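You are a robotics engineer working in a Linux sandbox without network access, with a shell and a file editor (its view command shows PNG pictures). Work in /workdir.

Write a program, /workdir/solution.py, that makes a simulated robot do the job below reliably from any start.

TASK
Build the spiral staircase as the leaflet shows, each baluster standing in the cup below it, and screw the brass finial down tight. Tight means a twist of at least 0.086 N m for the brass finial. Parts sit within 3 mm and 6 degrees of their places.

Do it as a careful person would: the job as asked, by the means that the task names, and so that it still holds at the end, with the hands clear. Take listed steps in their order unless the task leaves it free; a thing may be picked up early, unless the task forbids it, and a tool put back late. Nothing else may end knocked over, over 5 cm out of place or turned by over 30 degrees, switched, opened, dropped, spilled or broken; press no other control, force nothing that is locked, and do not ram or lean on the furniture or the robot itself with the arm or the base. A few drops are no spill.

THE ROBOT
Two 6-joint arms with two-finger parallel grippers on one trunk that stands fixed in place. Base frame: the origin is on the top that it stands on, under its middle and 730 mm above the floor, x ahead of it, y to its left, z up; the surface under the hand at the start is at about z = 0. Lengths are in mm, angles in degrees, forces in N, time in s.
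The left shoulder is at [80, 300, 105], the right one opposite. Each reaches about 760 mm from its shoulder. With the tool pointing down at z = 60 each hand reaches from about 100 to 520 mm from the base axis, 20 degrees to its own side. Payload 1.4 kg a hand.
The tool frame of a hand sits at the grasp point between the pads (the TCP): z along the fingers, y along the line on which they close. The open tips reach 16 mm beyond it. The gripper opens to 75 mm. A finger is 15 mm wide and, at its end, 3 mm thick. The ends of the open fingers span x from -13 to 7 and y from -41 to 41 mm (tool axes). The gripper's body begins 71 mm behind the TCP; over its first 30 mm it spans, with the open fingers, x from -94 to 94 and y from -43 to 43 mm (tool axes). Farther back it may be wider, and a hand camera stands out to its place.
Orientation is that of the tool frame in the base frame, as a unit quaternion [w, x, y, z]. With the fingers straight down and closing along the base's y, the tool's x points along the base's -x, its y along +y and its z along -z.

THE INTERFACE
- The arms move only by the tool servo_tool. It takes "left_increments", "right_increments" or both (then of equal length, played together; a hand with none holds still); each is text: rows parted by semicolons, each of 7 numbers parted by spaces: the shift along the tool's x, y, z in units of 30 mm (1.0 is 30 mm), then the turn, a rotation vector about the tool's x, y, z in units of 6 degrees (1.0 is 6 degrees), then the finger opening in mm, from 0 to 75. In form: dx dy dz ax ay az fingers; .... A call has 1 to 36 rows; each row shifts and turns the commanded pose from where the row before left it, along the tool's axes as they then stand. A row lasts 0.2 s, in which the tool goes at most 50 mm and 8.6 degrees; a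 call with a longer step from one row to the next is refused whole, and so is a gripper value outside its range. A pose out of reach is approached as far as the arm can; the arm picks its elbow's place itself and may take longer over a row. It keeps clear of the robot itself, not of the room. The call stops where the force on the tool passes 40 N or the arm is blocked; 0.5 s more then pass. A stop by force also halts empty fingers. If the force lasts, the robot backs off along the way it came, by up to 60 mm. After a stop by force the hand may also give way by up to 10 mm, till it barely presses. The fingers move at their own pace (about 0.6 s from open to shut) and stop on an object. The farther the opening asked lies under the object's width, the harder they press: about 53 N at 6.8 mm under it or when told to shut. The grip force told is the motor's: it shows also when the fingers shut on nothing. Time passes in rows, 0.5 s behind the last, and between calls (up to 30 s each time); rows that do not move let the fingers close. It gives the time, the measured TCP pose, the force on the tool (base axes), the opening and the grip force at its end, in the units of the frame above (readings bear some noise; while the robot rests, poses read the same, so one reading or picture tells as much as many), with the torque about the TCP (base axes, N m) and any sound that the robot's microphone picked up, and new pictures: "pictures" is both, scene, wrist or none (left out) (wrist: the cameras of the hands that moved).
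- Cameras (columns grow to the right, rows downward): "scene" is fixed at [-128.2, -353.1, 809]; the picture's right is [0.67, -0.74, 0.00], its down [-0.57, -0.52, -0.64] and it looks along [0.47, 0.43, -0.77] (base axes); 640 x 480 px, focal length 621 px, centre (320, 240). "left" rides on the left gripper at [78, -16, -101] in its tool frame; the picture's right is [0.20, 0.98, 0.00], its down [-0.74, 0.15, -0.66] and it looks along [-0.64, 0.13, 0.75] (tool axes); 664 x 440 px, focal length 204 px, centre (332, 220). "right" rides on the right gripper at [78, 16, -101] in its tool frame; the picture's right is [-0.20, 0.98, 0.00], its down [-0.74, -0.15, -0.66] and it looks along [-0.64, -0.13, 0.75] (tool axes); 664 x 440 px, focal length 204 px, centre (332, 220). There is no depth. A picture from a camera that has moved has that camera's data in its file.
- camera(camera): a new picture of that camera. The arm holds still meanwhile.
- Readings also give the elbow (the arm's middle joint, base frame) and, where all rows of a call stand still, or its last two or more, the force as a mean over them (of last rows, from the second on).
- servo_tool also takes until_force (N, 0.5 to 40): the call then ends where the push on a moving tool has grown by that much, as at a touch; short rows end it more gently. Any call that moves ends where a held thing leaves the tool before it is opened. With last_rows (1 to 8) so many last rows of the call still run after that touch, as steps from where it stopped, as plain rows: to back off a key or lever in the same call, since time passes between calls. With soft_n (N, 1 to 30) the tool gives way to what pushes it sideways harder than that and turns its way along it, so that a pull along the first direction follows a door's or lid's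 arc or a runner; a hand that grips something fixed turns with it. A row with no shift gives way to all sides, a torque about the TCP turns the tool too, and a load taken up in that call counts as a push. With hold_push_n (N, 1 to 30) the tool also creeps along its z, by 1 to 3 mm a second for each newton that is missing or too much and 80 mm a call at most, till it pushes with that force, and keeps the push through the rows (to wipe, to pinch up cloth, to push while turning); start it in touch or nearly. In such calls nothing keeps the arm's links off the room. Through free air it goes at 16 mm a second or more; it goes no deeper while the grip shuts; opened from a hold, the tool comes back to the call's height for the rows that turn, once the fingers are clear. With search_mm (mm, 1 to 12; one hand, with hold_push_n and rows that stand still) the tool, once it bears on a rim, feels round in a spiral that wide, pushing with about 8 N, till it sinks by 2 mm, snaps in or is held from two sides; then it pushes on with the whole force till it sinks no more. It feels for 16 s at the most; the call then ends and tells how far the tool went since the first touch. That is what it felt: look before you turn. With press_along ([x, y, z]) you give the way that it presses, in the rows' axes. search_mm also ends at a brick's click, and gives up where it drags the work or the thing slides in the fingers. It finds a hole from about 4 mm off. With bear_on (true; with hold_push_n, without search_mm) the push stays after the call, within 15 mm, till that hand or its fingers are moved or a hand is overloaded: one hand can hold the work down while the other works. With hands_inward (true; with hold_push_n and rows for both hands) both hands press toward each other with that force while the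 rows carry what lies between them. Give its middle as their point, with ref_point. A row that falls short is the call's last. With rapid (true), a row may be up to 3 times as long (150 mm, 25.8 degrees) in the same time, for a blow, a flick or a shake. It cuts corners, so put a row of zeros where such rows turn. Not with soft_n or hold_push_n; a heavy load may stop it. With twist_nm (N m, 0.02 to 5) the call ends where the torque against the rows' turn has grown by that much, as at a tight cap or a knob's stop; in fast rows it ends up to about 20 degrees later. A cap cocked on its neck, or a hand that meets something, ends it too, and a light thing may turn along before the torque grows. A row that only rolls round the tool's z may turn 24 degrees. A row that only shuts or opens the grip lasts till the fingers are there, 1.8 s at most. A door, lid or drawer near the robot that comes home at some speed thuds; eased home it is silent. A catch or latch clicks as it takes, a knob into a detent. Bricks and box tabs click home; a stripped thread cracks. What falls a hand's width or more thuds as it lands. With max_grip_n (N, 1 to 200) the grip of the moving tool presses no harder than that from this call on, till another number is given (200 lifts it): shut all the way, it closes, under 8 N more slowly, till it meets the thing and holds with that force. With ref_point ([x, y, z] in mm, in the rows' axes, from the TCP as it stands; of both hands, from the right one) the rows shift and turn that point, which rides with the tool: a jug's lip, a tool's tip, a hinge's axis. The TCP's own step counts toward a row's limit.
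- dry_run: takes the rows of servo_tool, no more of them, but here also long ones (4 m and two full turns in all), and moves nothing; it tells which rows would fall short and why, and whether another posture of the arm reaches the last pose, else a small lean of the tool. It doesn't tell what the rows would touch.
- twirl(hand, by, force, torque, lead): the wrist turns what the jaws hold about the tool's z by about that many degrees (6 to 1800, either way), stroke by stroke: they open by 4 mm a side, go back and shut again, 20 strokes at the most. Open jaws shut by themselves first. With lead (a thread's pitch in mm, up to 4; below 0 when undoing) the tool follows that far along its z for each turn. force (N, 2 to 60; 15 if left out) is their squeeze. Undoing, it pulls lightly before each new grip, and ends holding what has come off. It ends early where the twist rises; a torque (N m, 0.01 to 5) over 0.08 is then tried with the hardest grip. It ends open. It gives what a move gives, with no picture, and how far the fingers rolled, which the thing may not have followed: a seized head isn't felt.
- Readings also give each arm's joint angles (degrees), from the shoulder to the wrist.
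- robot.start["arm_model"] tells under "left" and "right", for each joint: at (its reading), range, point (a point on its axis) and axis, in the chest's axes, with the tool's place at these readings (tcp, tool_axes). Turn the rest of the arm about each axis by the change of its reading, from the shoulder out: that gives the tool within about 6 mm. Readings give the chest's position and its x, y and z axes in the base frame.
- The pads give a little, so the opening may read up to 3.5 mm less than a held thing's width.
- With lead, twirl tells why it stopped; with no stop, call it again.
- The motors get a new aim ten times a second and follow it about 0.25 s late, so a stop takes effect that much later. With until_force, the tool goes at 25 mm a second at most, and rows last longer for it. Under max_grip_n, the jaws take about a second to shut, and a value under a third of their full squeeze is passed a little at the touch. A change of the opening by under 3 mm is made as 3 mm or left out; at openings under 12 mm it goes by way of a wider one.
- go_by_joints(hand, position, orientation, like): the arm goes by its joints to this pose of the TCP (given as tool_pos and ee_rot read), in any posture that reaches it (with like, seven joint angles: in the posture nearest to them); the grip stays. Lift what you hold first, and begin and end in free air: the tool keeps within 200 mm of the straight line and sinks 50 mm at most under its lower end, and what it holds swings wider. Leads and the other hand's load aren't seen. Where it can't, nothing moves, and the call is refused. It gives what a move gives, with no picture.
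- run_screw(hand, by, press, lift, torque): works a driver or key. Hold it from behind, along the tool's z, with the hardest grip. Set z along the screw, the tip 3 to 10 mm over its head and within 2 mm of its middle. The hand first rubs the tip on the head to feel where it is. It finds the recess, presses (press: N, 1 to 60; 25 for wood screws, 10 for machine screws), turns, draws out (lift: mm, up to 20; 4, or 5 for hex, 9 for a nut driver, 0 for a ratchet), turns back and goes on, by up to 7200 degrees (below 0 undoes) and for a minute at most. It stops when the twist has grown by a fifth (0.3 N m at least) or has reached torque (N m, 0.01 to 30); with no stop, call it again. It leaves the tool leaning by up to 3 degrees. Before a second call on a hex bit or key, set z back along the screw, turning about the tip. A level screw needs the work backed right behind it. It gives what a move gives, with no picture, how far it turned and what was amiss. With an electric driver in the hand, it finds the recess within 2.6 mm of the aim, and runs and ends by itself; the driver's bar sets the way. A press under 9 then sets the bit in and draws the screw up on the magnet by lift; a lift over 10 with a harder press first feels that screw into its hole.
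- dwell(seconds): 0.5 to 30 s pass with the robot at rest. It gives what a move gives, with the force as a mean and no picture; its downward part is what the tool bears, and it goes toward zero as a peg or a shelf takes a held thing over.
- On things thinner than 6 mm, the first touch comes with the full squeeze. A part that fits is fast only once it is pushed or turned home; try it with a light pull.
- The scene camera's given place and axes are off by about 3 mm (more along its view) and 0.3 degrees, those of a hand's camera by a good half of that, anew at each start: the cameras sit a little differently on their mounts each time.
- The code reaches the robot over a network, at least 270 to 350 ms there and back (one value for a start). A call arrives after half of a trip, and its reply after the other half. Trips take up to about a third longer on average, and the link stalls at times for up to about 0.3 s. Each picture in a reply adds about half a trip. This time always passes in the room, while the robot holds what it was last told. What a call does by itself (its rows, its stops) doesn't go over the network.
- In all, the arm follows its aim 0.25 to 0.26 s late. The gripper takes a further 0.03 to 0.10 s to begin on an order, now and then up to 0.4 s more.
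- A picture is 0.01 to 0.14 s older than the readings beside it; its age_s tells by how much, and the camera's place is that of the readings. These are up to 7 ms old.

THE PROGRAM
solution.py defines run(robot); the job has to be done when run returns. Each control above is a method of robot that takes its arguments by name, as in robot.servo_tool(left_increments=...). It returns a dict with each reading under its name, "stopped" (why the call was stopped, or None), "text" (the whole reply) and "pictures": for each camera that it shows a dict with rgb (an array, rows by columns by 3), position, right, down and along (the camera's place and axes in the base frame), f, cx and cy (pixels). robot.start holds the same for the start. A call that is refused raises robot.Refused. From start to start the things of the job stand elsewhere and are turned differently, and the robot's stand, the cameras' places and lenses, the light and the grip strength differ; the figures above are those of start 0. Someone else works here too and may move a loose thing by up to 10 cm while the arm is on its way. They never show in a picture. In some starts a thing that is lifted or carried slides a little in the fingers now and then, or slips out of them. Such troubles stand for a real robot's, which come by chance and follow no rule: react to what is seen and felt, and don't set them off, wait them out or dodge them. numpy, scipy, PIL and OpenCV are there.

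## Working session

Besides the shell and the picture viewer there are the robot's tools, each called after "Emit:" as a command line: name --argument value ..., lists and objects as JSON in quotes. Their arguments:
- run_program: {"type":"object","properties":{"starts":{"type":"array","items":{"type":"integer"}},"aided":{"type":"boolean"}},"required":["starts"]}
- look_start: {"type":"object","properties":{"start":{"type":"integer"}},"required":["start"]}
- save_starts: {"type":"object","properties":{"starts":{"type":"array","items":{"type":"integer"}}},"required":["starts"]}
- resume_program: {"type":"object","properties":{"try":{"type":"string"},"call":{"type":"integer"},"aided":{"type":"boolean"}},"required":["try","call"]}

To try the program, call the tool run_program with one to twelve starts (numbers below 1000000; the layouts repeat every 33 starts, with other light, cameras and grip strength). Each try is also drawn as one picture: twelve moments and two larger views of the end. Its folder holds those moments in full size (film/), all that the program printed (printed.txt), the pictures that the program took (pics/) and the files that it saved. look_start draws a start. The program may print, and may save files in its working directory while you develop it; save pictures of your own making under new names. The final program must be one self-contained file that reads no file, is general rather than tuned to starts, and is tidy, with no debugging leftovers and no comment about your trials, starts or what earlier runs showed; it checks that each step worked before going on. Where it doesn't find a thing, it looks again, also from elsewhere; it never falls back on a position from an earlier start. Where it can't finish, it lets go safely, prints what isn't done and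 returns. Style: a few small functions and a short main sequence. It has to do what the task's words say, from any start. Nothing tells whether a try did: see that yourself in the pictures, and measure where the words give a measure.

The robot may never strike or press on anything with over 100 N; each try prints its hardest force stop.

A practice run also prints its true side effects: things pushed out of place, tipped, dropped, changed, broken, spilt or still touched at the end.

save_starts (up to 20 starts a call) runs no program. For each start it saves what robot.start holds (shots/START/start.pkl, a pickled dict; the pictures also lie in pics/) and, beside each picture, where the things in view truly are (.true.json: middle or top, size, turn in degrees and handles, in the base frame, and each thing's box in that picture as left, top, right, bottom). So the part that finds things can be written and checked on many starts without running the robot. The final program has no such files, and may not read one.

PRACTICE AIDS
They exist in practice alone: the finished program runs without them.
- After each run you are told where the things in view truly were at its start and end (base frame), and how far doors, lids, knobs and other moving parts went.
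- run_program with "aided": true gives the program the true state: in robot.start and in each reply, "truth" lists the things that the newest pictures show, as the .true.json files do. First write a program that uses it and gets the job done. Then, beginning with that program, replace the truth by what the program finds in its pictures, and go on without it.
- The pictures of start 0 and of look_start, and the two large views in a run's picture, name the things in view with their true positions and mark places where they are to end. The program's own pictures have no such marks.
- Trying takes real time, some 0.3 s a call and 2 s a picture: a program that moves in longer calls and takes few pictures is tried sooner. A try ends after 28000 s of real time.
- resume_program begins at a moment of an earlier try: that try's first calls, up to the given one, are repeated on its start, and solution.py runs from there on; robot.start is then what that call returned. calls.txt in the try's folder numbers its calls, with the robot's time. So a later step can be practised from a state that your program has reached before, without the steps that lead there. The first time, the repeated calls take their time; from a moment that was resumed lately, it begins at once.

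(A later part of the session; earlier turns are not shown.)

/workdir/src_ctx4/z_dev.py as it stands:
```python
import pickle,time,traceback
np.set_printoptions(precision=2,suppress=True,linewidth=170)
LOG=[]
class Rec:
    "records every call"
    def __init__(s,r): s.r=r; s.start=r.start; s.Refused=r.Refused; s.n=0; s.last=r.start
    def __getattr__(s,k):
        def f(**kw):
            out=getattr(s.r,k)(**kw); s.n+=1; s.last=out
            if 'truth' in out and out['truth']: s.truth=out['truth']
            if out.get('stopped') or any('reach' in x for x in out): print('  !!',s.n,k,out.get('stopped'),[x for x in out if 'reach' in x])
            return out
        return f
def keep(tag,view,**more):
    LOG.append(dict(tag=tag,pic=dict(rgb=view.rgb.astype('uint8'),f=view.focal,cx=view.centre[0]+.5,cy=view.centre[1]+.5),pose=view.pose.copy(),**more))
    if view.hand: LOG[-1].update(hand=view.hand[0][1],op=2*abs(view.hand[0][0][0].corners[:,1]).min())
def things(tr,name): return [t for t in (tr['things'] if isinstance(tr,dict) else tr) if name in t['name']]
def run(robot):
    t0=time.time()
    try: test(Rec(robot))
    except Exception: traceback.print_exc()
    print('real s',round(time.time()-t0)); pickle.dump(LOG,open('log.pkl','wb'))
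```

```bash
cd /workdir; cat src/b_zparts.py src/c_arm.py src/d_room.py
```

```text
# ---------------------------------------------------------------- the parts (origin: bottom of the bore) and the hand

REACH, RISE, PITCH = 61.0, 17.0, 30.0  # from the pole to a baluster; height and angle from one tread to the next
KNOB, RAIL_END = (REACH, 0, 70.6), (55.8, -24.7, 57.1)
LANDING_POSTS = (0, 26.8, 53.6, 80.6)
FIRST_CUP, SOCKET = -75.0, -108.0  # bearings on the base


def plate(last):
    angles = np.linspace(-4, last, 6)
    return Solid([(polar(68, a, z), polar(2, a, z)) for a in angles for z in (13, RISE)])


def baluster(angle):
    foot = polar(REACH, angle, 0)
    return [post(foot, 1.73, RISE, 72), ball(foot + [0, 0, 73.4], 2.4, GREEN)]


def string(start, end, radius, spacing=7):
    """Beads (x, y, z, radius) along a line."""
    count = round(norm(np.subtract(end, start)) / spacing) + 1
    return np.c_[np.linspace(start, end, count), np.full(count, radius)]


def plate_beads(last):
    return [(*polar(r, a, 15), 6) for r in (30, 47, 62) for a in np.linspace(8, last - 5, round(r * last / 700))]


class Grip:
    """A way to take a part: the tool's pose in the part's frame, the part's width there, and how unwelcome it is.

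    Once the fingers have closed it counts as its `held` grip: a slanted one turns the part, a round part has no front."""

    def __init__(self, pose, width, cost, held=None, play=16):
        self.pose, self.width, self.cost, self.held, self.opening = pose, width, cost, held or self, round(width + play)


def grips(point, headings, leans, width, back=0, cost=0, slant=None):
    square = [Grip(tool(point, heading, lean) @ shift(z=-back), width, cost) for heading in headings for lean in leans]
    return square + [Grip(about(point, turn(*side * np.array(slant))) @ grip.pose, width, cost + 50, grip, 28)
                     for grip in square if slant for side in (-1, -0.5, 0.5, 1)]


def round_grips(height, width, leans, back=0):
    """The grips on a round part: from all sides as it stands, and from above as it lies."""
    standing = grips((0, 0, height), [0], leans, width, back)
    return [*standing, *(Grip(turn(z=a) @ grip.pose, width, 0, grip) for grip in standing for a in range(20, 360, 20)),
            *grips((0, 0, height), [0], range(60, 136, 15), width, 7, 10, slant=(36, 0, 0)),
            *grips((0, 0, height), [180], range(-135, -44, 15), width, 7, 20, slant=(36, 0, 0))]


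class Kind:
    """A sort of part: solids for fitting its outline, beads for finding it and for keeping clear of it."""

    def __init__(self, name, height, solids, beads, more_beads=(), ups=((-1, 0, 0),), grips=()):
        self.name, self.height, self.solids, self.colour, self.grips = name, height, solids, solids[0].colour, grips
        self.skeleton, self.beads = np.vstack(beads), np.vstack([*beads, *more_beads])
        self.corners = np.vstack([solid.corners for solid in solids])
        self.round = not self.beads[:, :2].any()
        self.share = 0.42 if self.colour == BRASS else 0.62  # of its outline that has to show for it to count as found
        self.proud = 7.0 if self.colour == BRASS else 0.0  # how far over its seat it stands until it is screwed down
        self.rests = [self.resting(np.array(up, float)) for up in [(0, 0, 1), *ups]]

    def resting(self, up):
        """The pose in which it lies on the table with a direction up and its first bead over the origin."""
        pose = turn(*unit(np.cross(up, (0, 0, 1))) * np.degrees(np.arccos(unit(up)[2])))
        return shift(*-place(pose, self.beads[0])[:2], -place(pose, self.corners)[:, 2].min()) @ pose


STEP = [post((0, 0, 0), 8.85, 0, RISE), box((8, 54.9), (-1.5, 1.5), (1.3, 13), GREEN),
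        post((REACH, 0, 0), 1.73, 1.5, 13), bar(KNOB, RAIL_END, 1.46), *baluster(0)]
STEP_BEADS = [(0, 0, 8.5, 10.5), string((18, 0, 6), (48, 0, 6), 5, 10),
              string((REACH, 0, 24), (REACH, 0, 73), 2.5), string(KNOB, RAIL_END, 2)[1:]]
STEP_GRIPS = [*grips((REACH, 0, 34), range(-185, -34, 15), (50, 58), 3.5, back=10, cost=15),
              *grips((0, 0, 11), (*range(-30, 61, 15), *range(150, 241, 15)), (-20, 0, 20, 40, 56, 62), 17.7, back=9, cost=15),
              *grips((58.4, -12.4, 60), (-12, 168), range(-20, 61, 10), 28.4, cost=30)]
RAILS = [(polar(REACH, a, 70.2), polar(REACH, b, 70.2)) for a, b in zip(LANDING_POSTS, LANDING_POSTS[1:])]
LEANS = (40, 50, 60, 35, 20, 5, -10, -25)

TREAD = Kind("tread", RISE, [*STEP, plate(34.5), post(polar(REACH, PITCH, 0), 4.55, RISE, 20.3)],
             STEP_BEADS, plate_beads(34.5), [(-6, -30, 95), (40, -75, -52), (-12, 92, 38), (59, 38, -71)],
             [*grips(polar(REACH, -3.5, 62), (78, -102), LEANS, 3.5, slant=(0, 0, 36)), *STEP_GRIPS])
LANDING = Kind("landing", RISE, [*STEP, plate(86), *(bar(*ends, 1.46) for ends in RAILS),
                                 *(solid for angle in LANDING_POSTS[1:] for solid in baluster(angle))],
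               [*STEP_BEADS, *(string(*ends, 2)[1:-1] for ends in RAILS),
                *(string(polar(REACH, a, 24), polar(REACH, a, 73), 2.5) for a in LANDING_POSTS[1:])],
               plate_beads(86), [(-5, -19, 98), (59, 46, -67), (98, -20, -7), (-12, 92, 38), (-84, -53, -8)],
               [*grips(polar(REACH, 77, 62), (157, -23), LEANS, 3.5, slant=(0, 0, 36)),
                *(grip for a in LANDING_POSTS[:3] for grip in grips(polar(59.5, a, 62), (a + 90, a - 90), LEANS, 6)),
                *STEP_GRIPS])
SLEEVE = Kind("sleeve", 56, [post((0, 0, 0), 6.5, 0, 56)], [string((0, 0, 6), (0, 0, 51), 7)],
              grips=round_grips(42, 13, (40, 50, 20)))
NEWEL = Kind("newel post", 68, [post((0, 0, 0), 3.45, 10, 57), post((0, 0, 0), 2.45, 0, 10), ball((0, 0, 63.3), 4.3, BRASS)],
             [string((0, 0, 16), (0, 0, 58), 4.5)], [(0, 0, 4, 4.5), (0, 0, 65, 5)],
             grips=round_grips(44, 7, (30, 40, 20)))
FINIAL = Kind("finial", 34, [post((0, 0, 0), 8.3, 0, 17, BRASS), ball((0, 0, 26.6), 7.4, BRASS)],
              [string((0, 0, 5), (0, 0, 27), 9)], ups=[(-1, 0, 0), (-1, 0, 0.35), (-1, 0, -0.35)],
              grips=round_grips(10, 16.6, (45,), 7))
BASE = Kind("base", 0, [post(polar(REACH, SOCKET, 0), 6, 0, 10), post(polar(REACH, FIRST_CUP, 0), 4.4, 0, 3.5)],
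            [string((0, 0, 0), (0, 0, POLE - 3), 4),
             *(string((x, -66, -12), (x, 66, -12), 15, 22) for x in range(-66, 67, 22))])
ORDER = [NEWEL, *[TREAD] * 7, LANDING, SLEEVE, FINIAL]


class Part:
    """A part and its pose; `lost` if it has to be looked for."""

    def __init__(self, kind, pose, lost=False):
        self.kind, self.pose, self.lost = kind, pose, lost

    def beads(self):
        return place(self.pose, self.kind.beads)

    def middle(self):
        return place(self.pose, self.kind.skeleton[:, :3]).mean(0)


@lru_cache(maxsize=None)
def hand_solids(opening):
    """The fingers and the gripper's body, in the tool's frame."""
    sections = [(16, -6, 0, 3), (-12, -24, 0, 8), (-45, -50, 3, 22), (-71, -72, 3, 25)]
    fingers = [Solid([(x, side * (opening / 2 + y), z) for z, back, inner, outer in sections
                      for x in (back, 7) for y in (inner, outer)]) for side in (1, -1)]
    half = max(45, opening / 2 + 26)
    body = Solid([(x, y, z) for x, front in ((-96, -58), (9, -69)) for y in (-half, half) for z in (front, -97)])
    return [*fingers, body, post((-44, 0, 0), 32, -135, -95, None)]


# ---------------------------------------------------------------- arms

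FRICTION = np.array([0.45, 0.75, 1.0, 1.1, 0.7, 0.7])  # degrees by which each joint trails its command
SHAKE = FRICTION * [1, 1, -1, 1, 1, 1]


def shaken(path, strength=1.2):
    """A path with a light shake, which keeps the joints from sticking."""
    return [*(joints + strength * (-1) ** (i // 2) * SHAKE for i, joints in enumerate(path)), path[-1]]


class Arm:
    """One arm. Poses are true ones: `bias` corrects the joint readings, `stand` the place of its foot."""

    def __init__(self, robot, name):
        self.robot, self.name, self.side = robot, name, 1 if name == "left" else -1
        self.root = np.array([60, 300 * self.side, 0])
        self.reply, self.opening, self.mishaps = robot.start, 75.0, 0
        self.load = self.hold = None  # the part in the hand, with its pose in the tool's frame, and the grip on it
        self.bias, self.stand, self.droop = np.zeros(6), np.eye(4), np.zeros(6)
        self.aim = self.sent = self.reading()
        self.mount = self.given_mount = inv(self.pose()) @ camera_pose(robot.start["pictures"][name])

    def reading(self):
        return np.delete(self.reply[self.name + "_joint angles"], 2)

    def width(self):
        return self.reply[self.name + "_opening"]

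    def holding(self):
        return self.hold is not None and max(1.2, self.hold.width - 4) < self.width() < self.hold.width + 4

    def frames(self, joints):
        return [self.stand @ frame for frame in links(self.side, joints + self.bias)]

    def pose(self):
        return self.frames(self.reading())[-1]

    def goal(self):
        return self.frames(self.aim)[-1]

    def solve(self, poses):
        return inverse(self.side, inv(self.stand) @ poses) - self.bias

    def anchor(self):
        """Ties the robot's commanded pose to the aim kept here."""
        self.sent, self.droop = np.clip(self.aim, LOWEST + 0.5, HIGHEST - 0.5), np.zeros(6)
        pose = forward(self.side, self.sent)
        self.reply = self.robot.go_by_joints(hand=self.name, position=pose[:3, 3].tolist(), orientation=quaternion_of(pose))

    def follow(self, path, **options):
        """Moves through joint positions, one to a row."""
        for first in range(0, len(path), 36):
            part = np.array(path[first:first + 36])
            sent = np.clip(part - self.droop, LOWEST + 0.5, HIGHEST - 0.5)
            poses = forward(self.side, [self.sent, *sent])
            rows = [[*step[:3, 3] / 30, *rotation(step) / 6, self.opening] for step in inv(poses[:-1]) @ poses[1:]]
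            text = ";".join(" ".join(f"{value:.6f}" for value in row) for row in rows)
            self.reply = self.robot.servo_tool(**{self.name + "_increments": text}, **options)
            self.aim, self.sent = part[-1], sent[-1]
            if self.reply["stopped"] or any("reach" in key for key in self.reply):
                self.aim = self.sent = self.reading()
                raise Trouble(f"the {self.name} arm was stopped: {self.reply['stopped'] or 'out of reach'}")
            if self.load and not self.holding():
                raise Trouble(f"the {self.load.kind.name} has slipped from the {self.name} hand")

    def swing(self, start, end, step=35.0):
        """The rows of a straight way in joint space."""
        for count in range(1, 200):
            path = np.linspace(start, end, count + 1)
            poses = forward(self.side, path)
            if all(norm(move[:3, 3]) <= step and norm(rotation(move)) <= 7 for move in inv(poses[:-1]) @ poses[1:]):
                break
        return list(path[1:])

    def rows(self, poses):
        path = self.solve(poses)
        if slack(path).min() < 0:
            raise Trouble(f"the {self.name} arm cannot reach a pose")
        return list(path)

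    def line(self, pose, step=10.0, angle=4.0):
        """The rows of a straight way in space."""
        return self.rows(between(self.goal(), pose, step, angle))

    def settle(self, path=(), strength=1.5):
        """Follows the path, then frees the joints from their friction with a fading shake."""
        end = path[-1] if len(path) else self.aim
        sizes = np.repeat(np.linspace(strength, 0.6, 6) * (-1) ** np.arange(6), 2)
        self.follow([*path, *(end + size * SHAKE for size in sizes), end])

    def tremble(self, path, strength=1.2):
        self.settle(shaken(path, strength), strength)

    def trim(self, tolerance=2.0):
        """Makes up for the sag of the joints, in free air."""
        for _ in range(2):
            if norm((self.pose() - self.goal())[:3, 3]) > tolerance:
                self.droop = np.clip(self.droop + 0.7 * (self.reading() - self.aim), -1.5, 1.5)
                self.settle()

    def reach(self, pose, tolerance=2.0):
        """Goes straight to a pose through free air."""
        self.settle(self.line(pose))
        self.trim(tolerance)

    def grip(self, opening, force=200):
        self.opening = opening
        self.follow([self.aim], max_grip_n=force)

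    def look(self):
        view = View(self.robot.camera(camera=self.name)["pictures"][self.name])
        view.arm, view.joints, view.opening = self, self.reading(), round(self.width())
        return self.place_view(view)

    def place_view(self, view):
        pose = self.frames(view.joints)[-1]
        view.pose, view.hand = pose @ self.mount, [(hand_solids(view.opening), pose)]
        return view


def calibrate(arm, sightings, bases):
    """Corrects an arm's model by its (joints, base in the camera, index into bases) sightings.

    The first pose of the base stays as it is. Gives the others refined, and how badly it all agrees."""
    joints, seen, indices = (np.array(column) for column in zip(*sightings))
    doubt = np.r_[np.repeat([2.5, 1.5, 0.2, 20, 1], [6, 3, 3, 3, 2]), np.tile([30, 30, 2, 1, 1, 10], len(bases) - 1)]

    def apply(x):
        arm.bias, arm.mount = x[:6].copy(), arm.given_mount @ shift(*x[6:9]) @ turn(*x[9:12])
        arm.stand = shift(*x[12:15]) @ about(arm.root, turn(*x[15:17]))
        return np.array([bases[0], *(base @ shift(*by[:3]) @ turn(*by[3:]) for base, by in zip(bases[1:], x[17:].reshape(-1, 6)))])

    def misses(x):
        poses = apply(x)[indices] @ inv(arm.mount @ seen)
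        return np.r_[np.ravel(arm.solve(poses) - joints) / 0.15, x / doubt]

    fit = least_squares(misses, 0 * doubt, loss="soft_l1", x_scale=doubt, max_nfev=40)
    return list(apply(fit.x)), fit.cost


# ---------------------------------------------------------------- keeping clear of things

LINK_BEADS = [[(-20, 0, -75, 48), (0, 0, 0, 52)],
              [(0, 0, -205, 42), (0, 0, -150, 36), (0, 0, -100, 36), (0, 0, -55, 48), (0, 0, 0, 58)],
              [(-205, 0, -15, 50), (-155, 0, 0, 36), (-105, 0, 0, 36), (-55, 0, 0, 42), (0, 0, 0, 60)],
              [(-44, 0, -125, 42), (-44, 0, -170, 42), (-105, 0, -168, 48)]]
HAND_BEADS = [(-44, 0, -85, 66), (-22, 0, -45, 60), (0, 0, 0, 44)]


def arm_beads(arm, joints):
    """Beads round an arm's links and its camera (the last four), and the tool's pose."""
    frames = arm.frames(joints)
    camera = [(x, -18 * arm.side, -116, radius) for x, radius in ((10, 12), (35, 12), (60, 12), (90, 24))]
    groups = [place(frame, beads) for frame, beads in zip(frames, LINK_BEADS)]
    return np.concatenate([*groups, place(frames[-1], camera)], -2), frames[-1]


def bead_gaps(beads, others):
    """For each set of beads, the narrowest gap to the other beads."""
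    beads, others = np.float32(beads), np.float32(others)
    squares = ((beads[..., :3] ** 2).sum(-1)[..., None] + (others[..., None, :, :3] ** 2).sum(-1)
               - 2 * beads[..., :3] @ np.swapaxes(others[..., :3], -1, -2))
    return ((np.sqrt(abs(squares)) - others[..., None, :, 3]).min(-1) - beads[..., 3]).min(-1)


def plane_gaps(beads, planes):
    """For each set of beads, the narrowest gap to the convex body that the planes bound."""
    planes = np.asarray(planes, float)
    return ((beads[..., :3] @ planes[:, :3].T + planes[:, 3]).max(-1) - beads[..., 3]).min(-1)


def hand_gaps(beads, poses, opening):
    """For each tool pose and its set of beads, the narrowest gap between them and the hand."""
    local = place(inv(poses), beads)
    rows, columns = np.nonzero((abs(local[..., :3] - [-44, 0, -60]) - local[..., 3:] < [72, 75, 96]).all(-1))
    gaps = np.full(len(poses), 40.0)
    for solid in hand_solids(opening):
        np.minimum.at(gaps, rows, plane_gaps(local[rows, columns, None], solid.planes))
    return gaps


def trail(before, end):
    """The chain of nodes that a shortest-path search found to the end."""
    return [end] if before[end] < 0 else [*trail(before, before[end]), end]


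class Room:
    """The arms, and everything that they have to keep clear of."""

    def __init__(self, robot):
        self.robot, self.dice = robot, np.random.default_rng(0)
        self.left, self.right = self.arms = Arm(robot, "left"), Arm(robot, "right")
        self.loose, self.built, self.walls, self.failures = [], [], [], Counter()
        self.shunned = ()  # beads round the space in which something may be that has not been found
        camera = robot.start["pictures"]["scene"]["position"]
        self.mast = np.vstack([string((0, 0, 15), (0, 0, 60), 50, 45), string((0, 0, 100), (0, 0, 420), 36, 40),
                               string((0, 0, 60), camera, 30, 40)[:20]])

    @property
    def base(self):
        return self.built[0].pose

    @property
    def parts(self):
        return self.built + self.loose

    def missing(self, kind):
        known = [*self.parts, *(arm.load for arm in self.arms if arm.load)]
        return ORDER.count(kind) - sum(part.kind is kind for part in known)

    def scene(self):
        return View(self.robot.camera(camera="scene")["pictures"]["scene"])

    def move_base(self, pose):
        motion = pose @ inv(self.base)
        for part in self.built:
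            part.pose = motion @ part.pose

    def next_seat(self, kind):
        """Where the next part belongs, and how far above that it meets the socket or the pole."""
        below = self.built[-1]
        if kind is NEWEL:
            return self.base @ shift(*polar(REACH, SOCKET, 0)), 10.0
        seat = self.base @ turn(z=FIRST_CUP) if below.kind is NEWEL else below.pose @ shift(z=below.kind.height) @ turn(z=PITCH)
        return seat, POLE - (inv(self.base) @ seat)[2, 3]

    def clearance(self, arm, joints, opening=None, load=None, parts=None, floor=-8):
        """The narrowest gap for each joint position. load: a part with its pose in the tool's frame."""
        joints, opening = np.atleast_2d(joints), round(arm.opening if opening is None else opening)
        other = self.right if arm is self.left else self.left
        others, other_pose = arm_beads(other, other.aim)
        others = np.vstack([others, place(other_pose, HAND_BEADS), *([place(other_pose, other.load.beads())] if other.load else [])])
        things = np.vstack([self.mast, *self.shunned, others + [0, 0, 0, 15], *(part.beads() for part in (self.parts if parts is None else parts))])
        corners = np.pad(np.vstack([solid.corners for solid in hand_solids(opening)]), ((0, 0), (0, 1)))
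        gaps, possible = np.full(len(joints), -99.0), np.flatnonzero(slack(joints) >= 2)
        for first in range(0, len(possible), 64):
            beads, poses = arm_beads(arm, joints[possible[first:first + 64]])
            moving = beads[:, 2:] if load is None else np.hstack([beads[:, 2:], place(poses, load.beads())])
            outermost = np.hstack([moving, place(poses, corners)])
            gaps[possible[first:first + 64]] = np.min([
                bead_gaps(moving, things), bead_gaps(moving[:, 13:], beads[:, :6]),
                hand_gaps(things, poses, opening), hand_gaps(beads[:, :6], poses, opening),
                plane_gaps(outermost[:, 9:], [(0, 0, 1, -floor)]), plane_gaps(beads[:, 2:], [(0, 0, 1, -12)]),
                *(plane_gaps(outermost, wall) for wall in self.walls)], 0)
        return gaps

    def comfort(self, arm, poses, **options):
        """For any array of tool poses, the lesser of the gap to other things and the play left in the joints."""
        joints = arm.solve(poses).reshape(-1, 6)
        return np.minimum(self.clearance(arm, joints, **options), 2 * slack(joints) - 4).reshape(np.shape(poses)[:-2])

    def route(self, arm, goal, floor):
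        """Joint positions by which straight moves lead to the goal clear of everything."""
        @lru_cache(maxsize=None)
        def free(i, j):
            way = np.linspace(stops[i], stops[j], int(abs(stops[i] - stops[j]).max() / 2.5) + 2)
            gaps = self.clearance(arm, way, load=arm.load, floor=floor)
            share = np.linspace(0, 1, len(way))
            return (gaps >= np.minimum(14, np.minimum(gaps[0] - 1 + 8 * share, gaps[-1] - 1 + 8 * share[::-1]))).all()

        stops = arm.solve([tool(arm.root + polar(radius, azimuth, z), azimuth, lean) for azimuth in range(-100, 101, 20)
                           for radius in (170, 250, 340, 430) for z, lean in ((160, 10), (240, 30), (320, 45), (270, 70))])
        stops = np.array([arm.aim, *stops[self.clearance(arm, stops, load=arm.load, floor=floor) > 15], goal])
        lengths = norm(stops[:, None] - stops, axis=2) + 10
        for _ in range(600):
            way = trail(dijkstra(lengths, indices=0, return_predecessors=True)[1], len(stops) - 1)
            blocked = [leg for leg in zip(way, way[1:]) if not free(*leg)]
            if not blocked:
                break
            lengths[tuple(np.transpose(blocked))] = 0
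        if blocked or way[0] != 0:
            raise Trouble(f"the {arm.name} arm finds no free way")
        return stops[way]

    def travel(self, arm, goal, floor=20):
        """Takes the arm to a joint position and lets it come to rest there."""
        route = self.route(arm, goal, floor)
        arm.anchor()
        arm.settle([row for start, end in zip(route, route[1:]) for row in (*arm.swing(start, end), end)])

    def park(self, arm):
        """Folds an arm out of the other's way."""
        places = arm.solve([tool(arm.root + polar(180, arm.side * azimuth, 250), arm.side * azimuth, 35) for azimuth in (20, 0, -20)])
        goal = places[np.argmax(self.clearance(arm, places, load=arm.load) > 20)]
        if abs(goal - arm.aim).max() > 1:
            self.travel(arm, goal)
```

```bash
cd /workdir; cat src/g_plan.py src/i_main.py src/z_dev.py; cat dev.py
```

```text
# ---------------------------------------------------------------- choosing grips and ways

LEAST, STANDOFF = 3.0, 36.0  # the narrowest gap allowed; how far from a grip the hand begins and ends
HOVER, LOW = 12.0, 7.0  # heights of a held part over an entry and over its seat
TURNS = np.arange(-150.0, 261, 5)  # by which a part on the pole may stand ahead of its place


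def backed(poses, distance):
    """Tool poses drawn back and up."""
    poses = np.array(poses)
    poses[..., :3, 3] += distance * unit([0, 0, 1] - poses[..., :3, 2])
    return poses


def without(parts, part):
    return [other for other in parts if other is not part]


def strain(comfort):
    return np.where(comfort > LEAST, (np.maximum(14 - comfort, 0) / 2.5) ** 2, np.inf)


@lru_cache(maxsize=None)
def fits_round(kind, grip):
    """Whether the open hand gets to a grip without touching the part itself."""
    poses = np.array([backed(grip.pose, d) for d in np.linspace(0, STANDOFF, 4)])
    return hand_gaps(kind.beads, poses, grip.opening).min() > 2.5


def access(room, arm, kind, poses, choices, others, lift=45.0):
    """The cost of getting to a part and lifting it, for each of its poses and each of some grips."""
    costs = np.full((len(poses), len(choices)), np.inf)
    for opening in {grip.opening for grip in choices}:
        same = np.array([grip.opening == opening and fits_round(kind, grip) for grip in choices])
        tools = np.array(poses)[:, None] @ np.array([grip.pose for grip in choices])[same]
        coming = room.comfort(arm, [backed(tools, d) for d in np.linspace(0, STANDOFF, 4)], opening=opening, parts=others)
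        going = room.comfort(arm, [shift(z=h) @ tools for h in (lift / 2, lift)], opening=opening - 10, parts=others)
        costs[:, same] = strain(np.vstack([coming, going]).min(0))
    return costs + [grip.cost + 15 * room.failures[grip] for grip in choices]


def standing(seat, pose):
    """How a part stands to its seat: how far off the axis, how high, and by how much it is turned."""
    local = inv(seat) @ pose
    return norm(local[:2, 3]), local[2, 3], wrap(bearing(local[:3, 0]) - 80) + 80


class Plan:
    """The ways in which the left hand can bring the next part to its seat."""

    def __init__(self, room, kind, others):
        self.room, self.kind, self.others, self.grids = room, kind, others, {}
        self.seat, self.entry = room.next_seat(kind)
        self.grips = [grip for grip in kind.grips if grip.held is grip]
        self.release = access(room, room.left, kind, self.seat @ joint_turns(2, TURNS), self.grips, others, LOW)
        self.remaining = np.where(kind.round | (TURNS == 0), 0, np.inf)  # the cost of seating a part that rests at a turn
        for here in np.flatnonzero((TURNS >= 10) & (TURNS <= 200) & (not kind.round)):
            way = np.arange(here, np.argmin(abs(TURNS)) - 1, -1)
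            costs = self.release[here] + np.maximum.accumulate(self.release[way]) + self.remaining[way, None]
            self.remaining[here] = costs.min() + 35

    def threaded(self, pose):
        """Whether a part in this pose is on the pole or in its socket."""
        off, height, _ = standing(self.seat, pose)
        return off < 5.5 and height < self.entry - 2 and pose[2, 2] > 0.98

    def grid(self, grip):
        """The (height, turn) steps through which a grip can carry the part, and the strain of each."""
        heights = np.linspace(LOW, self.entry + HOVER, int(self.entry / 12) + 2)
        steps = np.stack(np.meshgrid(heights, TURNS, indexing="ij"), -1).reshape(-1, 2)
        if not self.kind.round:  # low down, the rail has to stay ahead of the baluster before it
            steps = steps[(abs(steps[:, 1] - 103) < 100) | (steps[:, 0] > 62) | (steps == [LOW, 0]).all(1)]
        poses = self.seat @ joint_turns(2, steps[:, 1])
        poses[:, :3, 3] += steps[:, :1] * self.seat[:3, 2]
        strains = strain(self.room.comfort(self.room.left, poses @ grip.pose, opening=grip.opening - 10, parts=self.others))
        return steps[strains < np.inf], strains[strains < np.inf]

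    def way_down(self, grip, pose=None):
        """The cost and the steps of the best way to just over the seat: from a pose on the pole, or from over the entry."""
        endings = self.release[:, self.grips.index(grip)] + self.remaining
        if endings.min() == np.inf:
            return np.inf, None
        steps, strains = self.grids[grip] = self.grids.get(grip) or self.grid(grip)
        first = steps[:, 0] > self.entry + HOVER - 1
        if pose is not None:
            _, height, angle = standing(self.seat, pose)
            first = (abs(steps - [max(height, LOW), 0 if height < 20 and -25 < angle < 0 else angle]) < [7, 3]).all(1)
            endings = np.where((TURNS > max(angle - 10, 0)) & (height < 20 and not self.kind.round), np.inf, endings)
        if not first.any():
            return np.inf, None
        apart = abs(steps[:, None] - steps) / [12, 5]
        lengths = (apart < 1.4).all(2) * (norm(apart, axis=2) * (1 + strains) / 10 + (first * strains)[:, None])
        lengths, before, _ = dijkstra(lengths, indices=np.flatnonzero(first), return_predecessors=True, min_only=True)
        costs = np.where(steps[:, 0] == LOW, lengths + endings[np.searchsorted(TURNS, steps[:, 1])], np.inf)
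        return costs.min(), steps[trail(before, costs.argmin())]

    @lru_cache(maxsize=200)
    def placing(self, grip):
        return self.way_down(grip)[0]

    def taking(self, poses, others, dead_end=np.inf):
        """The cost of the whole step for each pose of a loose part and each of its grips."""
        costs = access(self.room, self.room.left, self.kind, poses, self.kind.grips, others)
        return costs + [min(self.placing(grip.held), dead_end) if column.min() < np.inf else 0
                        for grip, column in zip(self.kind.grips, costs.T)]

    def retaking(self, pose):
        """The same for a part that is on the pole already."""
        costs = access(self.room, self.room.left, self.kind, [pose], self.kind.grips, self.others, LOW)
        return costs + [self.way_down(grip.held, pose @ grip.pose @ inv(grip.held.pose))[0]
                        if cost < np.inf and grip.cost == grip.held.cost else np.inf for grip, cost in zip(self.kind.grips, costs[0])]

    def best_pick(self, parts):
        """The loose part to take next and the grip for it, or None."""
        costs = np.vstack([self.retaking(part.pose) if self.threaded(part.pose)
                           else self.taking([part.pose], without(self.others, part)) for part in parts])
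        part, grip = np.unravel_index(costs.argmin(), costs.shape)
        return (parts[part], self.kind.grips[grip]) if costs.min() < np.inf else None

    def best_restaging(self, arm, part):
        """The cost, grip and new resting pose of the best way for an arm to put a part within the left hand's means."""
        others = without(self.others, part)
        costs = access(self.room, arm, self.kind, [part.pose], self.kind.grips, others)[0]
        best = np.argsort(costs)[:min(12, (costs < np.inf).sum())]
        return self.best_place(arm, [self.kind.grips[i] for i in best], costs[best], others)

    def best_place(self, arm, choices, first_costs, others):
        kind, best = self.kind, (np.inf, None, None)
        rest = shift(*-place(kind.rests[1], kind.skeleton[:, :3]).mean(0)[:2]) @ kind.rests[1]
        for tried, spot in enumerate(free_spots(self.room, others) if choices else ()):
            poses = shift(*spot) @ joint_turns(2, np.arange(0, 360, 20)) @ rest
            costs = access(self.room, arm, kind, poses, [grip.held for grip in choices], others) + first_costs
            poses, costs = poses[costs.min(1) < np.inf], costs[costs.min(1) < np.inf]
            if len(poses):
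                costs += self.taking(poses, others, dead_end=300).min(1, initial=1000)[:, None]
                pose, grip = np.unravel_index(costs.argmin(), costs.shape)
                best = min(best, (costs.min(), choices[grip], poses[pose]), key=lambda option: option[0])
            if best[0] < min(first_costs) + 15 * tried:
                break
        return best


def free_spots(room, others):
    """Places on the table just in front of the robot, the roomiest first."""
    spots = np.array([(x, y, 0) for x in (130, 170) for y in range(-200, 641, 40)], float)
    beads = np.c_[spots + [0, 0, 40], np.full(len(spots), 55)][:, None]
    gaps = np.min([bead_gaps(beads, np.vstack([room.mast, *(part.beads() for part in others)])),
                   *(plane_gaps(beads, wall) for wall in room.walls), norm(spots - room.left.root, axis=1) - 170], 0)
    return spots[np.argsort(-gaps)[:(gaps > 0).sum()]]


# ---------------------------------------------------------------- the job

def steady(room, arm):
    """After trouble: takes stock of what an arm holds, lets go of what is on the pole, and backs off."""
    arm.reply, arm.mishaps = room.robot.dwell(seconds=0.5), arm.mishaps + 1
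    if arm.load:
        seat, entry = room.next_seat(arm.load.kind)
        off, height, _ = standing(seat, arm.pose() @ arm.load.pose)
        if not arm.holding() or (off < 6 and height < entry - 2):
            arm.aim = arm.reading()
            part = let_go(room, arm)
            part.lost = not refit(room, arm, part, 12)
    elif arm.opening == 0:
        arm.grip(40)
        arm.settle(arm.line(backed(arm.goal(), STANDOFF)))


def find_lost(room):
    """Looks for whatever is not where it was."""
    if room.built[0].lost:
        relocate(room)
        room.built[0].lost = False
    for part in [part for part in room.loose if part.lost]:
        room.loose.remove(part)
        search(room, part.kind, part.middle())


def attempt(room, step, *arguments):
    """Does a step. Tells whether that went without trouble, and tidies up if not."""
    try:
        find_lost(room)
        room.shunned = ()
        step(room, *arguments)
        return True
    except (Trouble, room.robot.Refused) as trouble:
        print(f"Trouble: {trouble}.")
    for arm in room.arms:
        with suppress(Trouble):
            steady(room, arm)
    return False


def build(room):
    """Puts the parts in place in their order, and tightens the finial."""
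    for number, kind in enumerate(ORDER, 1):
        for _ in range(14):
            if len(room.built) <= number:
                attempt(room, advance, kind)
        if len(room.built) <= number:
            raise Trouble(f"part {number}, a {kind.name}, and those after it are not in place")
    if not any(attempt(room, tighten) for _ in range(4)):
        raise Trouble("the finial is not tight")


def run(robot):
    room = Room(robot)
    try:
        survey(room)
        build(room)
        print("The staircase is built and the finial is tight.")
    except (Trouble, robot.Refused) as trouble:
        print(f"Not done: {trouble}.")
    for arm in room.arms:
        with suppress(Trouble):
            if arm.load:
                set_aside(room, arm)
            room.park(arm)


# ======== development only
import pickle,time,traceback,base64,builtins
np.set_printoptions(precision=1,suppress=True,linewidth=200)
LOG=[]; TXT=open('log.txt','w'); KINDS=dict(tread=TREAD,landing=LANDING,sleeve=SLEEVE,newel=NEWEL,finial=FINIAL,base=BASE); NAME={v:k for k,v in KINDS.items()}
class Rec:
    def __init__(s,r): s.r=r; s.start=r.start; s.Refused=r.Refused; s.n=0; s.last=r.start; s.truth=[]
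    def __getattr__(s,k):
        def f(**kw):
            out=getattr(s.r,k)(**kw); s.n+=1; s.last=out if 'time_s' in out else s.last
            if out.get('truth'): t=out['truth']; s.truth=[x for x in (t['things'] if isinstance(t,dict) else t) if any(w in x['name'] for w in KINDS)]
            odd={x:out[x] for x in out if not x.startswith(('left_','right_','chest','time','text','stopped','pictures','truth','arm_model','taken','left j','right j')) or 'reach' in x}
            if out.get('stopped') or odd: say('  !!',k,str(out.get('stopped'))[:90],str(odd)[:150])
            return out
        return f
def say(*a): builtins.print('%4d %5.0f'%(REC.n,REC.last.get('time_s',0)),*a,file=TXT,flush=True)
def print(*a): say(*a); OUT.append(' '.join(map(str,a)))
OUT=[]
def gname(g):
    h=g.held; return '~'*(h is not g)+'%s%.0f/%.0f'%('h' if h.width==17.7 else 'e' if h.width==28.4 else 'b' if h.cost else '',bearing(h.pose[:3,1])-90,np.degrees(np.arctan2(-h.pose[2,0],-h.pose[2,2])))
def brief(x):
    if isinstance(x,Part): return '%s@%s'%(NAME[x.kind],x.pose[:3,3].round())
    if isinstance(x,Grip): return gname(x)
    if isinstance(x,(Arm,Kind)): return x.name
    if isinstance(x,np.ndarray): return str(x[:3,3]) if x.shape==(4,4) else str(x) if x.size<7 else '..'
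    if isinstance(x,(tuple,list)): return '('+' '.join(map(brief,x))+')' if len(x)<5 else '..'
    if isinstance(x,(float,np.floating)): return '%.1f'%x
    return '' if isinstance(x,(Room,Plan,View)) else str(x)
def spy(name,before=True,after=None):
    f=globals()[name]
    def g(*a,**k):
        if before: say(name,*map(brief,a))
        r=f(*a,**k)
        if after: after(r,*a)
        return r
    globals()[name]=g
_look=Arm.look
def look(arm):
    v=_look(arm); v.n=(REC.n,arm.name); LOG.append(dict(tag='view',n=v.n,pose=v.pose,hand=v.hand[0][1],op=v.opening,q=v.joints,truth=REC.truth)); return v
Arm.look=look
_settle=Arm.settle
def settle(arm,*a,**k):
    _settle(arm,*a,**k); LOG.append(dict(tag='rest',n=REC.n,arm=arm.name,aim=arm.aim,sent=arm.sent,q=arm.reading(),lag=(arm.pose()-arm.goal())[:3,3],load=bool(arm.load)))
Arm.settle=settle
_follow=Arm.follow; LAGS=[]
def follow(arm,path,**k):
    _follow(arm,path,**k)
    if len(path)<=5 and len(path)>1: LAGS.append('%.0f'%(arm.pose()-arm.goal())[2,3])
Arm.follow=follow
spy('lower',False,lambda r,room,seat,way:(say('   lags',*LAGS,'way',way[[0,-1]].round().tolist()),LAGS.clear()))
SHARES=[]
def traced(r,view,solids,pose,doubt,reach=0,others=()):
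    if hasattr(view,'n'):
        k=next((n for n,x in KINDS.items() if x.solids is solids),'rod'); SHARES.append('%s%s%.2f'%(view.n[1][0].upper(),k[0],r[1]))
        LOG.append(dict(tag='trace',n=view.n,kind=k,prior=pose,fit=r[0],share=r[1],vpose=view.pose,hand=view.hand[0][1],op=view.opening,len=-solids[0].corners[:,2].min()))
spy('trace',False,traced)
def shares(): s=' '.join(SHARES[-4:]); SHARES.clear(); return s
def lag(arm): return 'lag%s'%(arm.pose()-arm.goal())[:3,3]
def inhand(arm): d=arm.hold.pose@arm.load.pose; return 'hand%s%s w%.1f'%(d[:3,3],rotation(d),arm.width())
def true(kind,near):
    T=[t for t in REC.truth if NAME[kind] in t['name']]
    if not T: return ''
    t=min(T,key=lambda t:norm(np.array(t['centre'])-near)); return 'T%s y%d t%d'%(np.array(t['centre']).astype(int),t['yaw'],t['tilt'])
CEN={TREAD:(29.5,6.4,36.5),LANDING:(29.5,21,36.5),SLEEVE:(0,0,28),NEWEL:(0,0,34),FINIAL:(0,0,17),BASE:(0,0,95)}
def versus(kind,pose): c=place(pose,CEN[kind]); return '%s %s y%.0f %s'%(NAME[kind],c,bearing(pose[:3,0]),true(kind,c))
for _n in ('put_down','restage','thread','lower','set_home','set_aside','touch_down','search','relocate','tighten','steady','study'): spy(_n)
spy('take',True,lambda r,room,arm,*a:say('   took',inhand(arm),shares()))
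spy('refit',False,lambda r,room,arm,part,reach:say('   refit',r,versus(part.kind,part.pose),lag(arm),shares()))
spy('sight_load',False,lambda r,room,*a:say('   sight',(inv(r[0])@room.left.pose()@room.left.load.pose)[:3,3],'a%.1f'%r[1][2],inhand(room.left),lag(room.left),shares(),'base',room.base[:2,3],true(BASE,0)))
spy('accept',False,lambda r,room,part,seat:say('   accept',part not in room.loose,(inv(seat)@part.pose)[:3,3],rotation(inv(seat)@part.pose),versus(part.kind,part.pose),shares()))
spy('find_axis',False,lambda r,room:say('   axis gap %.1f'%r,versus(FINIAL,room.built[-1].pose),true(BASE,0),shares()))
spy('stroke',False,lambda r,arm,poses:say('   stroke',len(poses),r,lag(arm)))
spy('find_parts',False,lambda r,room,*a:say('   found; missing',[k.name for k in set(ORDER) if room.missing(k)>0]))
def surveyed(r,room):
    say('walls',np.array([*(w[0][3] for w in room.walls),room.walls[1][1][3]]),'base',room.base[:3,3],'%.0f'%bearing(room.base[:3,0]))
    for a in room.arms: say(a.name,a.bias,a.stand[:3,3],rotation(a.stand))
    REC.truth=list({tuple(t['centre']):t for e in LOG if e['tag']=='view' for t in e['truth']}.values())
    for p in room.parts: say('   ',versus(p.kind,p.pose))
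spy('survey',False,surveyed)
def freeze(room):
    part=lambda p:p and (NAME[p.kind],p.pose.copy(),p.lost)
    arms=[{**{k:v for k,v in a.__dict__.items() if k not in('robot','reply','load','hold')},'load':part(a.load),'hold':a.load and a.load.kind.grips.index(a.hold)} for a in room.arms]
    return pickle.dumps(dict(arms=arms,loose=[part(p) for p in room.loose],built=[part(p) for p in room.built],walls=room.walls,mast=room.mast,n=REC.n))
def thaw(robot,blob):
    S=pickle.loads(blob); part=lambda p:p and Part(KINDS[p[0]],p[1],p[2]); room=Room.__new__(Room); room.robot=robot; room.dice=np.random.default_rng(0); room.failures=Counter(); room.shunned=(); arms=[]
    for d in S['arms']:
        a=Arm.__new__(Arm); a.mishaps=0; a.__dict__.update(d); a.robot=robot; a.reply=robot.start; a.load=part(d['load']); a.hold=a.load and a.load.kind.grips[d['hold']]; arms.append(a)
    room.left,room.right=room.arms=tuple(arms); room.loose=[part(p) for p in S['loose']]; room.built=[part(p) for p in S['built']]; room.walls=S['walls']; room.mast=S['mast']; robot.n=S['n']; return room
_attempt=attempt
class Enough(Exception): pass
LIMIT=99; TROUBLES=99
def attempt(room,step,*a):
    LOG.append(dict(tag='state',n=REC.n,blob=freeze(room))); say('STEP',len(room.built),*map(brief,a),'cpu %.0f mem %d'%(time.process_time(),__import__('resource').getrusage(0).ru_maxrss/1e3)); ROOM[:]=[room]
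    if len(room.built)>LIMIT or sum(o.startswith('Trouble') for o in OUT)>=TROUBLES: raise Enough
    return _attempt(room,step,*a)
_run=run; ROOM=[]; STATE=None
def run(robot):
    global REC
    t0=time.time(); REC=Rec(robot)
    try:
        if STATE: build(thaw(REC,base64.b64decode(STATE)))
        else: _run(REC)
    except Enough: pass
    except Exception: say(traceback.format_exc()); OUT.append(traceback.format_exc()[-150:])
    builtins.print('built',len(ROOM[0].built)-1 if ROOM else None,'real',round(time.time()-t0),'troubles',sum(o.startswith('Trouble') for o in OUT),OUT[-1:]); pickle.dump(LOG,open('log.pkl','wb'))
import sys,glob,pickle,json,time
from PIL import Image
for _f in sorted(glob.glob('/workdir/src/[a-y]_*.py')): exec(compile(open(_f).read(),_f,'exec'))
np.set_printoptions(precision=2,suppress=True,linewidth=180)
def truth(s): 
    return json.load(open(f'/workdir/shots/{s}/pics/000_scene.true.json'))['things']
def tile(view,marks,S=400,box=None,label='',pad=1.25,gamma=.7):
    "marks: list of (world points or pixels, colour)"
    U=[(view.project(m) if m.shape[-1]==3 else m,c) for m,c in marks]
    if box is None:
        u=U[0][0]; lo,hi=np.clip(u.min(0),0,None),np.minimum(u.max(0),view.rgb.shape[1::-1]); w=max((hi-lo).max(),10)*pad+6; o=(lo+hi)/2-w/2
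    else: o=np.array(box[:2],float); w=box[2]
    z=S/w
    im=cv2.warpAffine(np.float32(view.rgb),np.array([[z,0,-o[0]*z],[0,z,-o[1]*z]]),(S,S),flags=cv2.INTER_CUBIC)/255.
    im=np.ascontiguousarray((np.clip(im/max(np.percentile(im,99),.1),0,1)**gamma*255).astype('uint8'))
    for u,c in U:
        if c is not None:
            for p in np.clip((u-o)*z,-99,9999): cv2.circle(im,(int(round(p[0])),int(round(p[1]))),1,c,-1)
    if view.focal<300: im=np.ascontiguousarray(im[::-1,::-1])
    cv2.putText(im,str(label),(4,14),0,.5,(0,0,255),1); return im
def sheet(tiles,cols=4,name='/workdir/tmp/a.png'):
    tiles=list(tiles); cols=min(cols,len(tiles))
    while len(tiles)%cols: tiles.append(tiles[0]*0)
    Image.fromarray(np.vstack([np.hstack(tiles[i:i+cols]) for i in range(0,len(tiles),cols)])).save(name)
def contour(view,shape,pose,others=()): return place(pose,outline(view.eye,shape,pose,[*others,*view.hand])[0])
RED=(255,0,0); CYAN=(0,255,255); YEL=(255,255,0)
def logs(run):
    L=pickle.load(open(glob.glob('/workdir/runs/%s*'%run)[0]+'/log.pkl','rb'))
    for e in L:
        if 'pic' in e: e['view']=View(e['pic'],e['pose'],[(hand_solids(e['op']),e['hand'])] if 'hand' in e else ())
    return L
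def ortho(view,x0=-100,x1=750,y0=-400,y1=850,res=1.,z=0):
    X,Y=np.meshgrid(np.arange(x1,x0,-res),np.arange(y1,y0,-res),indexing='ij'); P=np.dstack([X,Y,0*X+z]); u=view.project(P)
    im=sample(view.rgb,u); im[((P-view.eye)@view.pose[:3,2]<10)]=0; im=np.ascontiguousarray(im.astype('uint8'))
    for x in range(int(np.ceil(x0/100))*100,x1,100): cv2.line(im,(0,int((x1-x)/res)),(9999,int((x1-x)/res)),(0,255,255),1); cv2.putText(im,str(x),(2,int((x1-x)/res)-2),0,.4,(255,0,0),1)
    for y in range(int(np.ceil(y0/100))*100,y1,100): cv2.line(im,(int((y1-y)/res),0),(int((y1-y)/res),9999),(0,255,255),1); cv2.putText(im,str(y),(int((y1-y)/res)+2,12),0,.4,(255,0,0),1)
    return im
def views(s):
    E,tb=pickle.load(open('/workdir/tmp/views_%d.pkl'%s,'rb'))
    for e in E: e['view']=View(e['pic'],e['pose'],[(hand_solids(round(e['op'])),e['hand'])] if 'hand' in e else ())
    return E,tb
KINDS=dict(tread=TREAD,landing=LANDING,sleeve=SLEEVE,newel=NEWEL,finial=FINIAL,base=BASE)
class Run:
    "a run of the dev build: its log and pictures"
    def __init__(s,name):
        s.dir=glob.glob('/workdir/runs/%s'%name)[0]; s.L=pickle.load(open(s.dir+'/log.pkl','rb')); s.V={e['n']:e for e in s.L if e['tag']=='view'}; s.T=[e for e in s.L if e['tag']=='trace']; s.files=dict(zip(list(s.V)[::-1],sorted((f[:-4] for f in glob.glob(s.dir+'/pics/*t.png')),key=lambda f:-int(f.split('/')[-1].split('_')[0]))))
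    def pic(s,n):
        f=s.files[n]; assert f.endswith(n[1]); p=json.load(open(f+'.json')); p['rgb']=np.array(Image.open(f+'.png').convert('RGB')); return p
    def view(s,n):
        e=s.V[n]; v=View(s.pic(n),e['pose'],[(hand_solids(e['op']),e['hand'])]); v.n=n; v.joints=e['q']; v.opening=e['op']; return v
    def room(s,n=None):
        e=[e for e in s.L if e['tag']=='state' and (n is None or e['n']>=n)][0]; S=pickle.loads(e['blob']); part=lambda p:p and Part(KINDS[p[0]],p[1],p[2]); room=Room.__new__(Room); room.dice=np.random.default_rng(0); room.failures=Counter(); room.shunned=(); arms=[]
        for d in S['arms']:
            a=Arm.__new__(Arm); a.__dict__.update(d); a.load=part(d['load']); a.hold=a.load and a.load.kind.grips[d['hold']]; arms.append(a)
        room.left,room.right=room.arms=tuple(arms); room.loose=[part(p) for p in S['loose']]; room.built=[part(p) for p in S['built']]; room.walls=S['walls']; room.mast=S['mast']; room.n=e['n']; return room
    def views(s,room,lo=0,hi=None):
        out=[]
        for n in s.V:
            if lo<=n[0]<=(room.n if hi is None else hi): v=s.view(n); v.arm=room.arms[n[1]=='right']; out.append(v.arm.place_view(v))
        return out
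    def show(s,calls,S=320,cols=4,pad=1.5):
        out=[]
        for n in [n for n in s.V if n[0] in calls]:
            v=s.view(n); T=[e for e in s.T if e['n']==n][-3:]; M=[]
            for e in T:
                v.pose=e['vpose']; so=[post((0,0,0),2.7,-e['len'],0,BRASS)] if e['kind']=='rod' else KINDS[e['kind']].solids
                M+=[(contour(v,so,e['fit']),RED),(contour(v,so,e['prior'])[::3],CYAN)]
            out.append(tile(v,[(np.vstack([m for m,_ in M]),None),*M],S,label='%d%s %s'%(n[0],n[1][0],' '.join('%.2f'%e['share'] for e in T)),pad=pad) if M else tile(v,[],S,box=(0,-112,664),label=n))
        sheet(out,cols)
```

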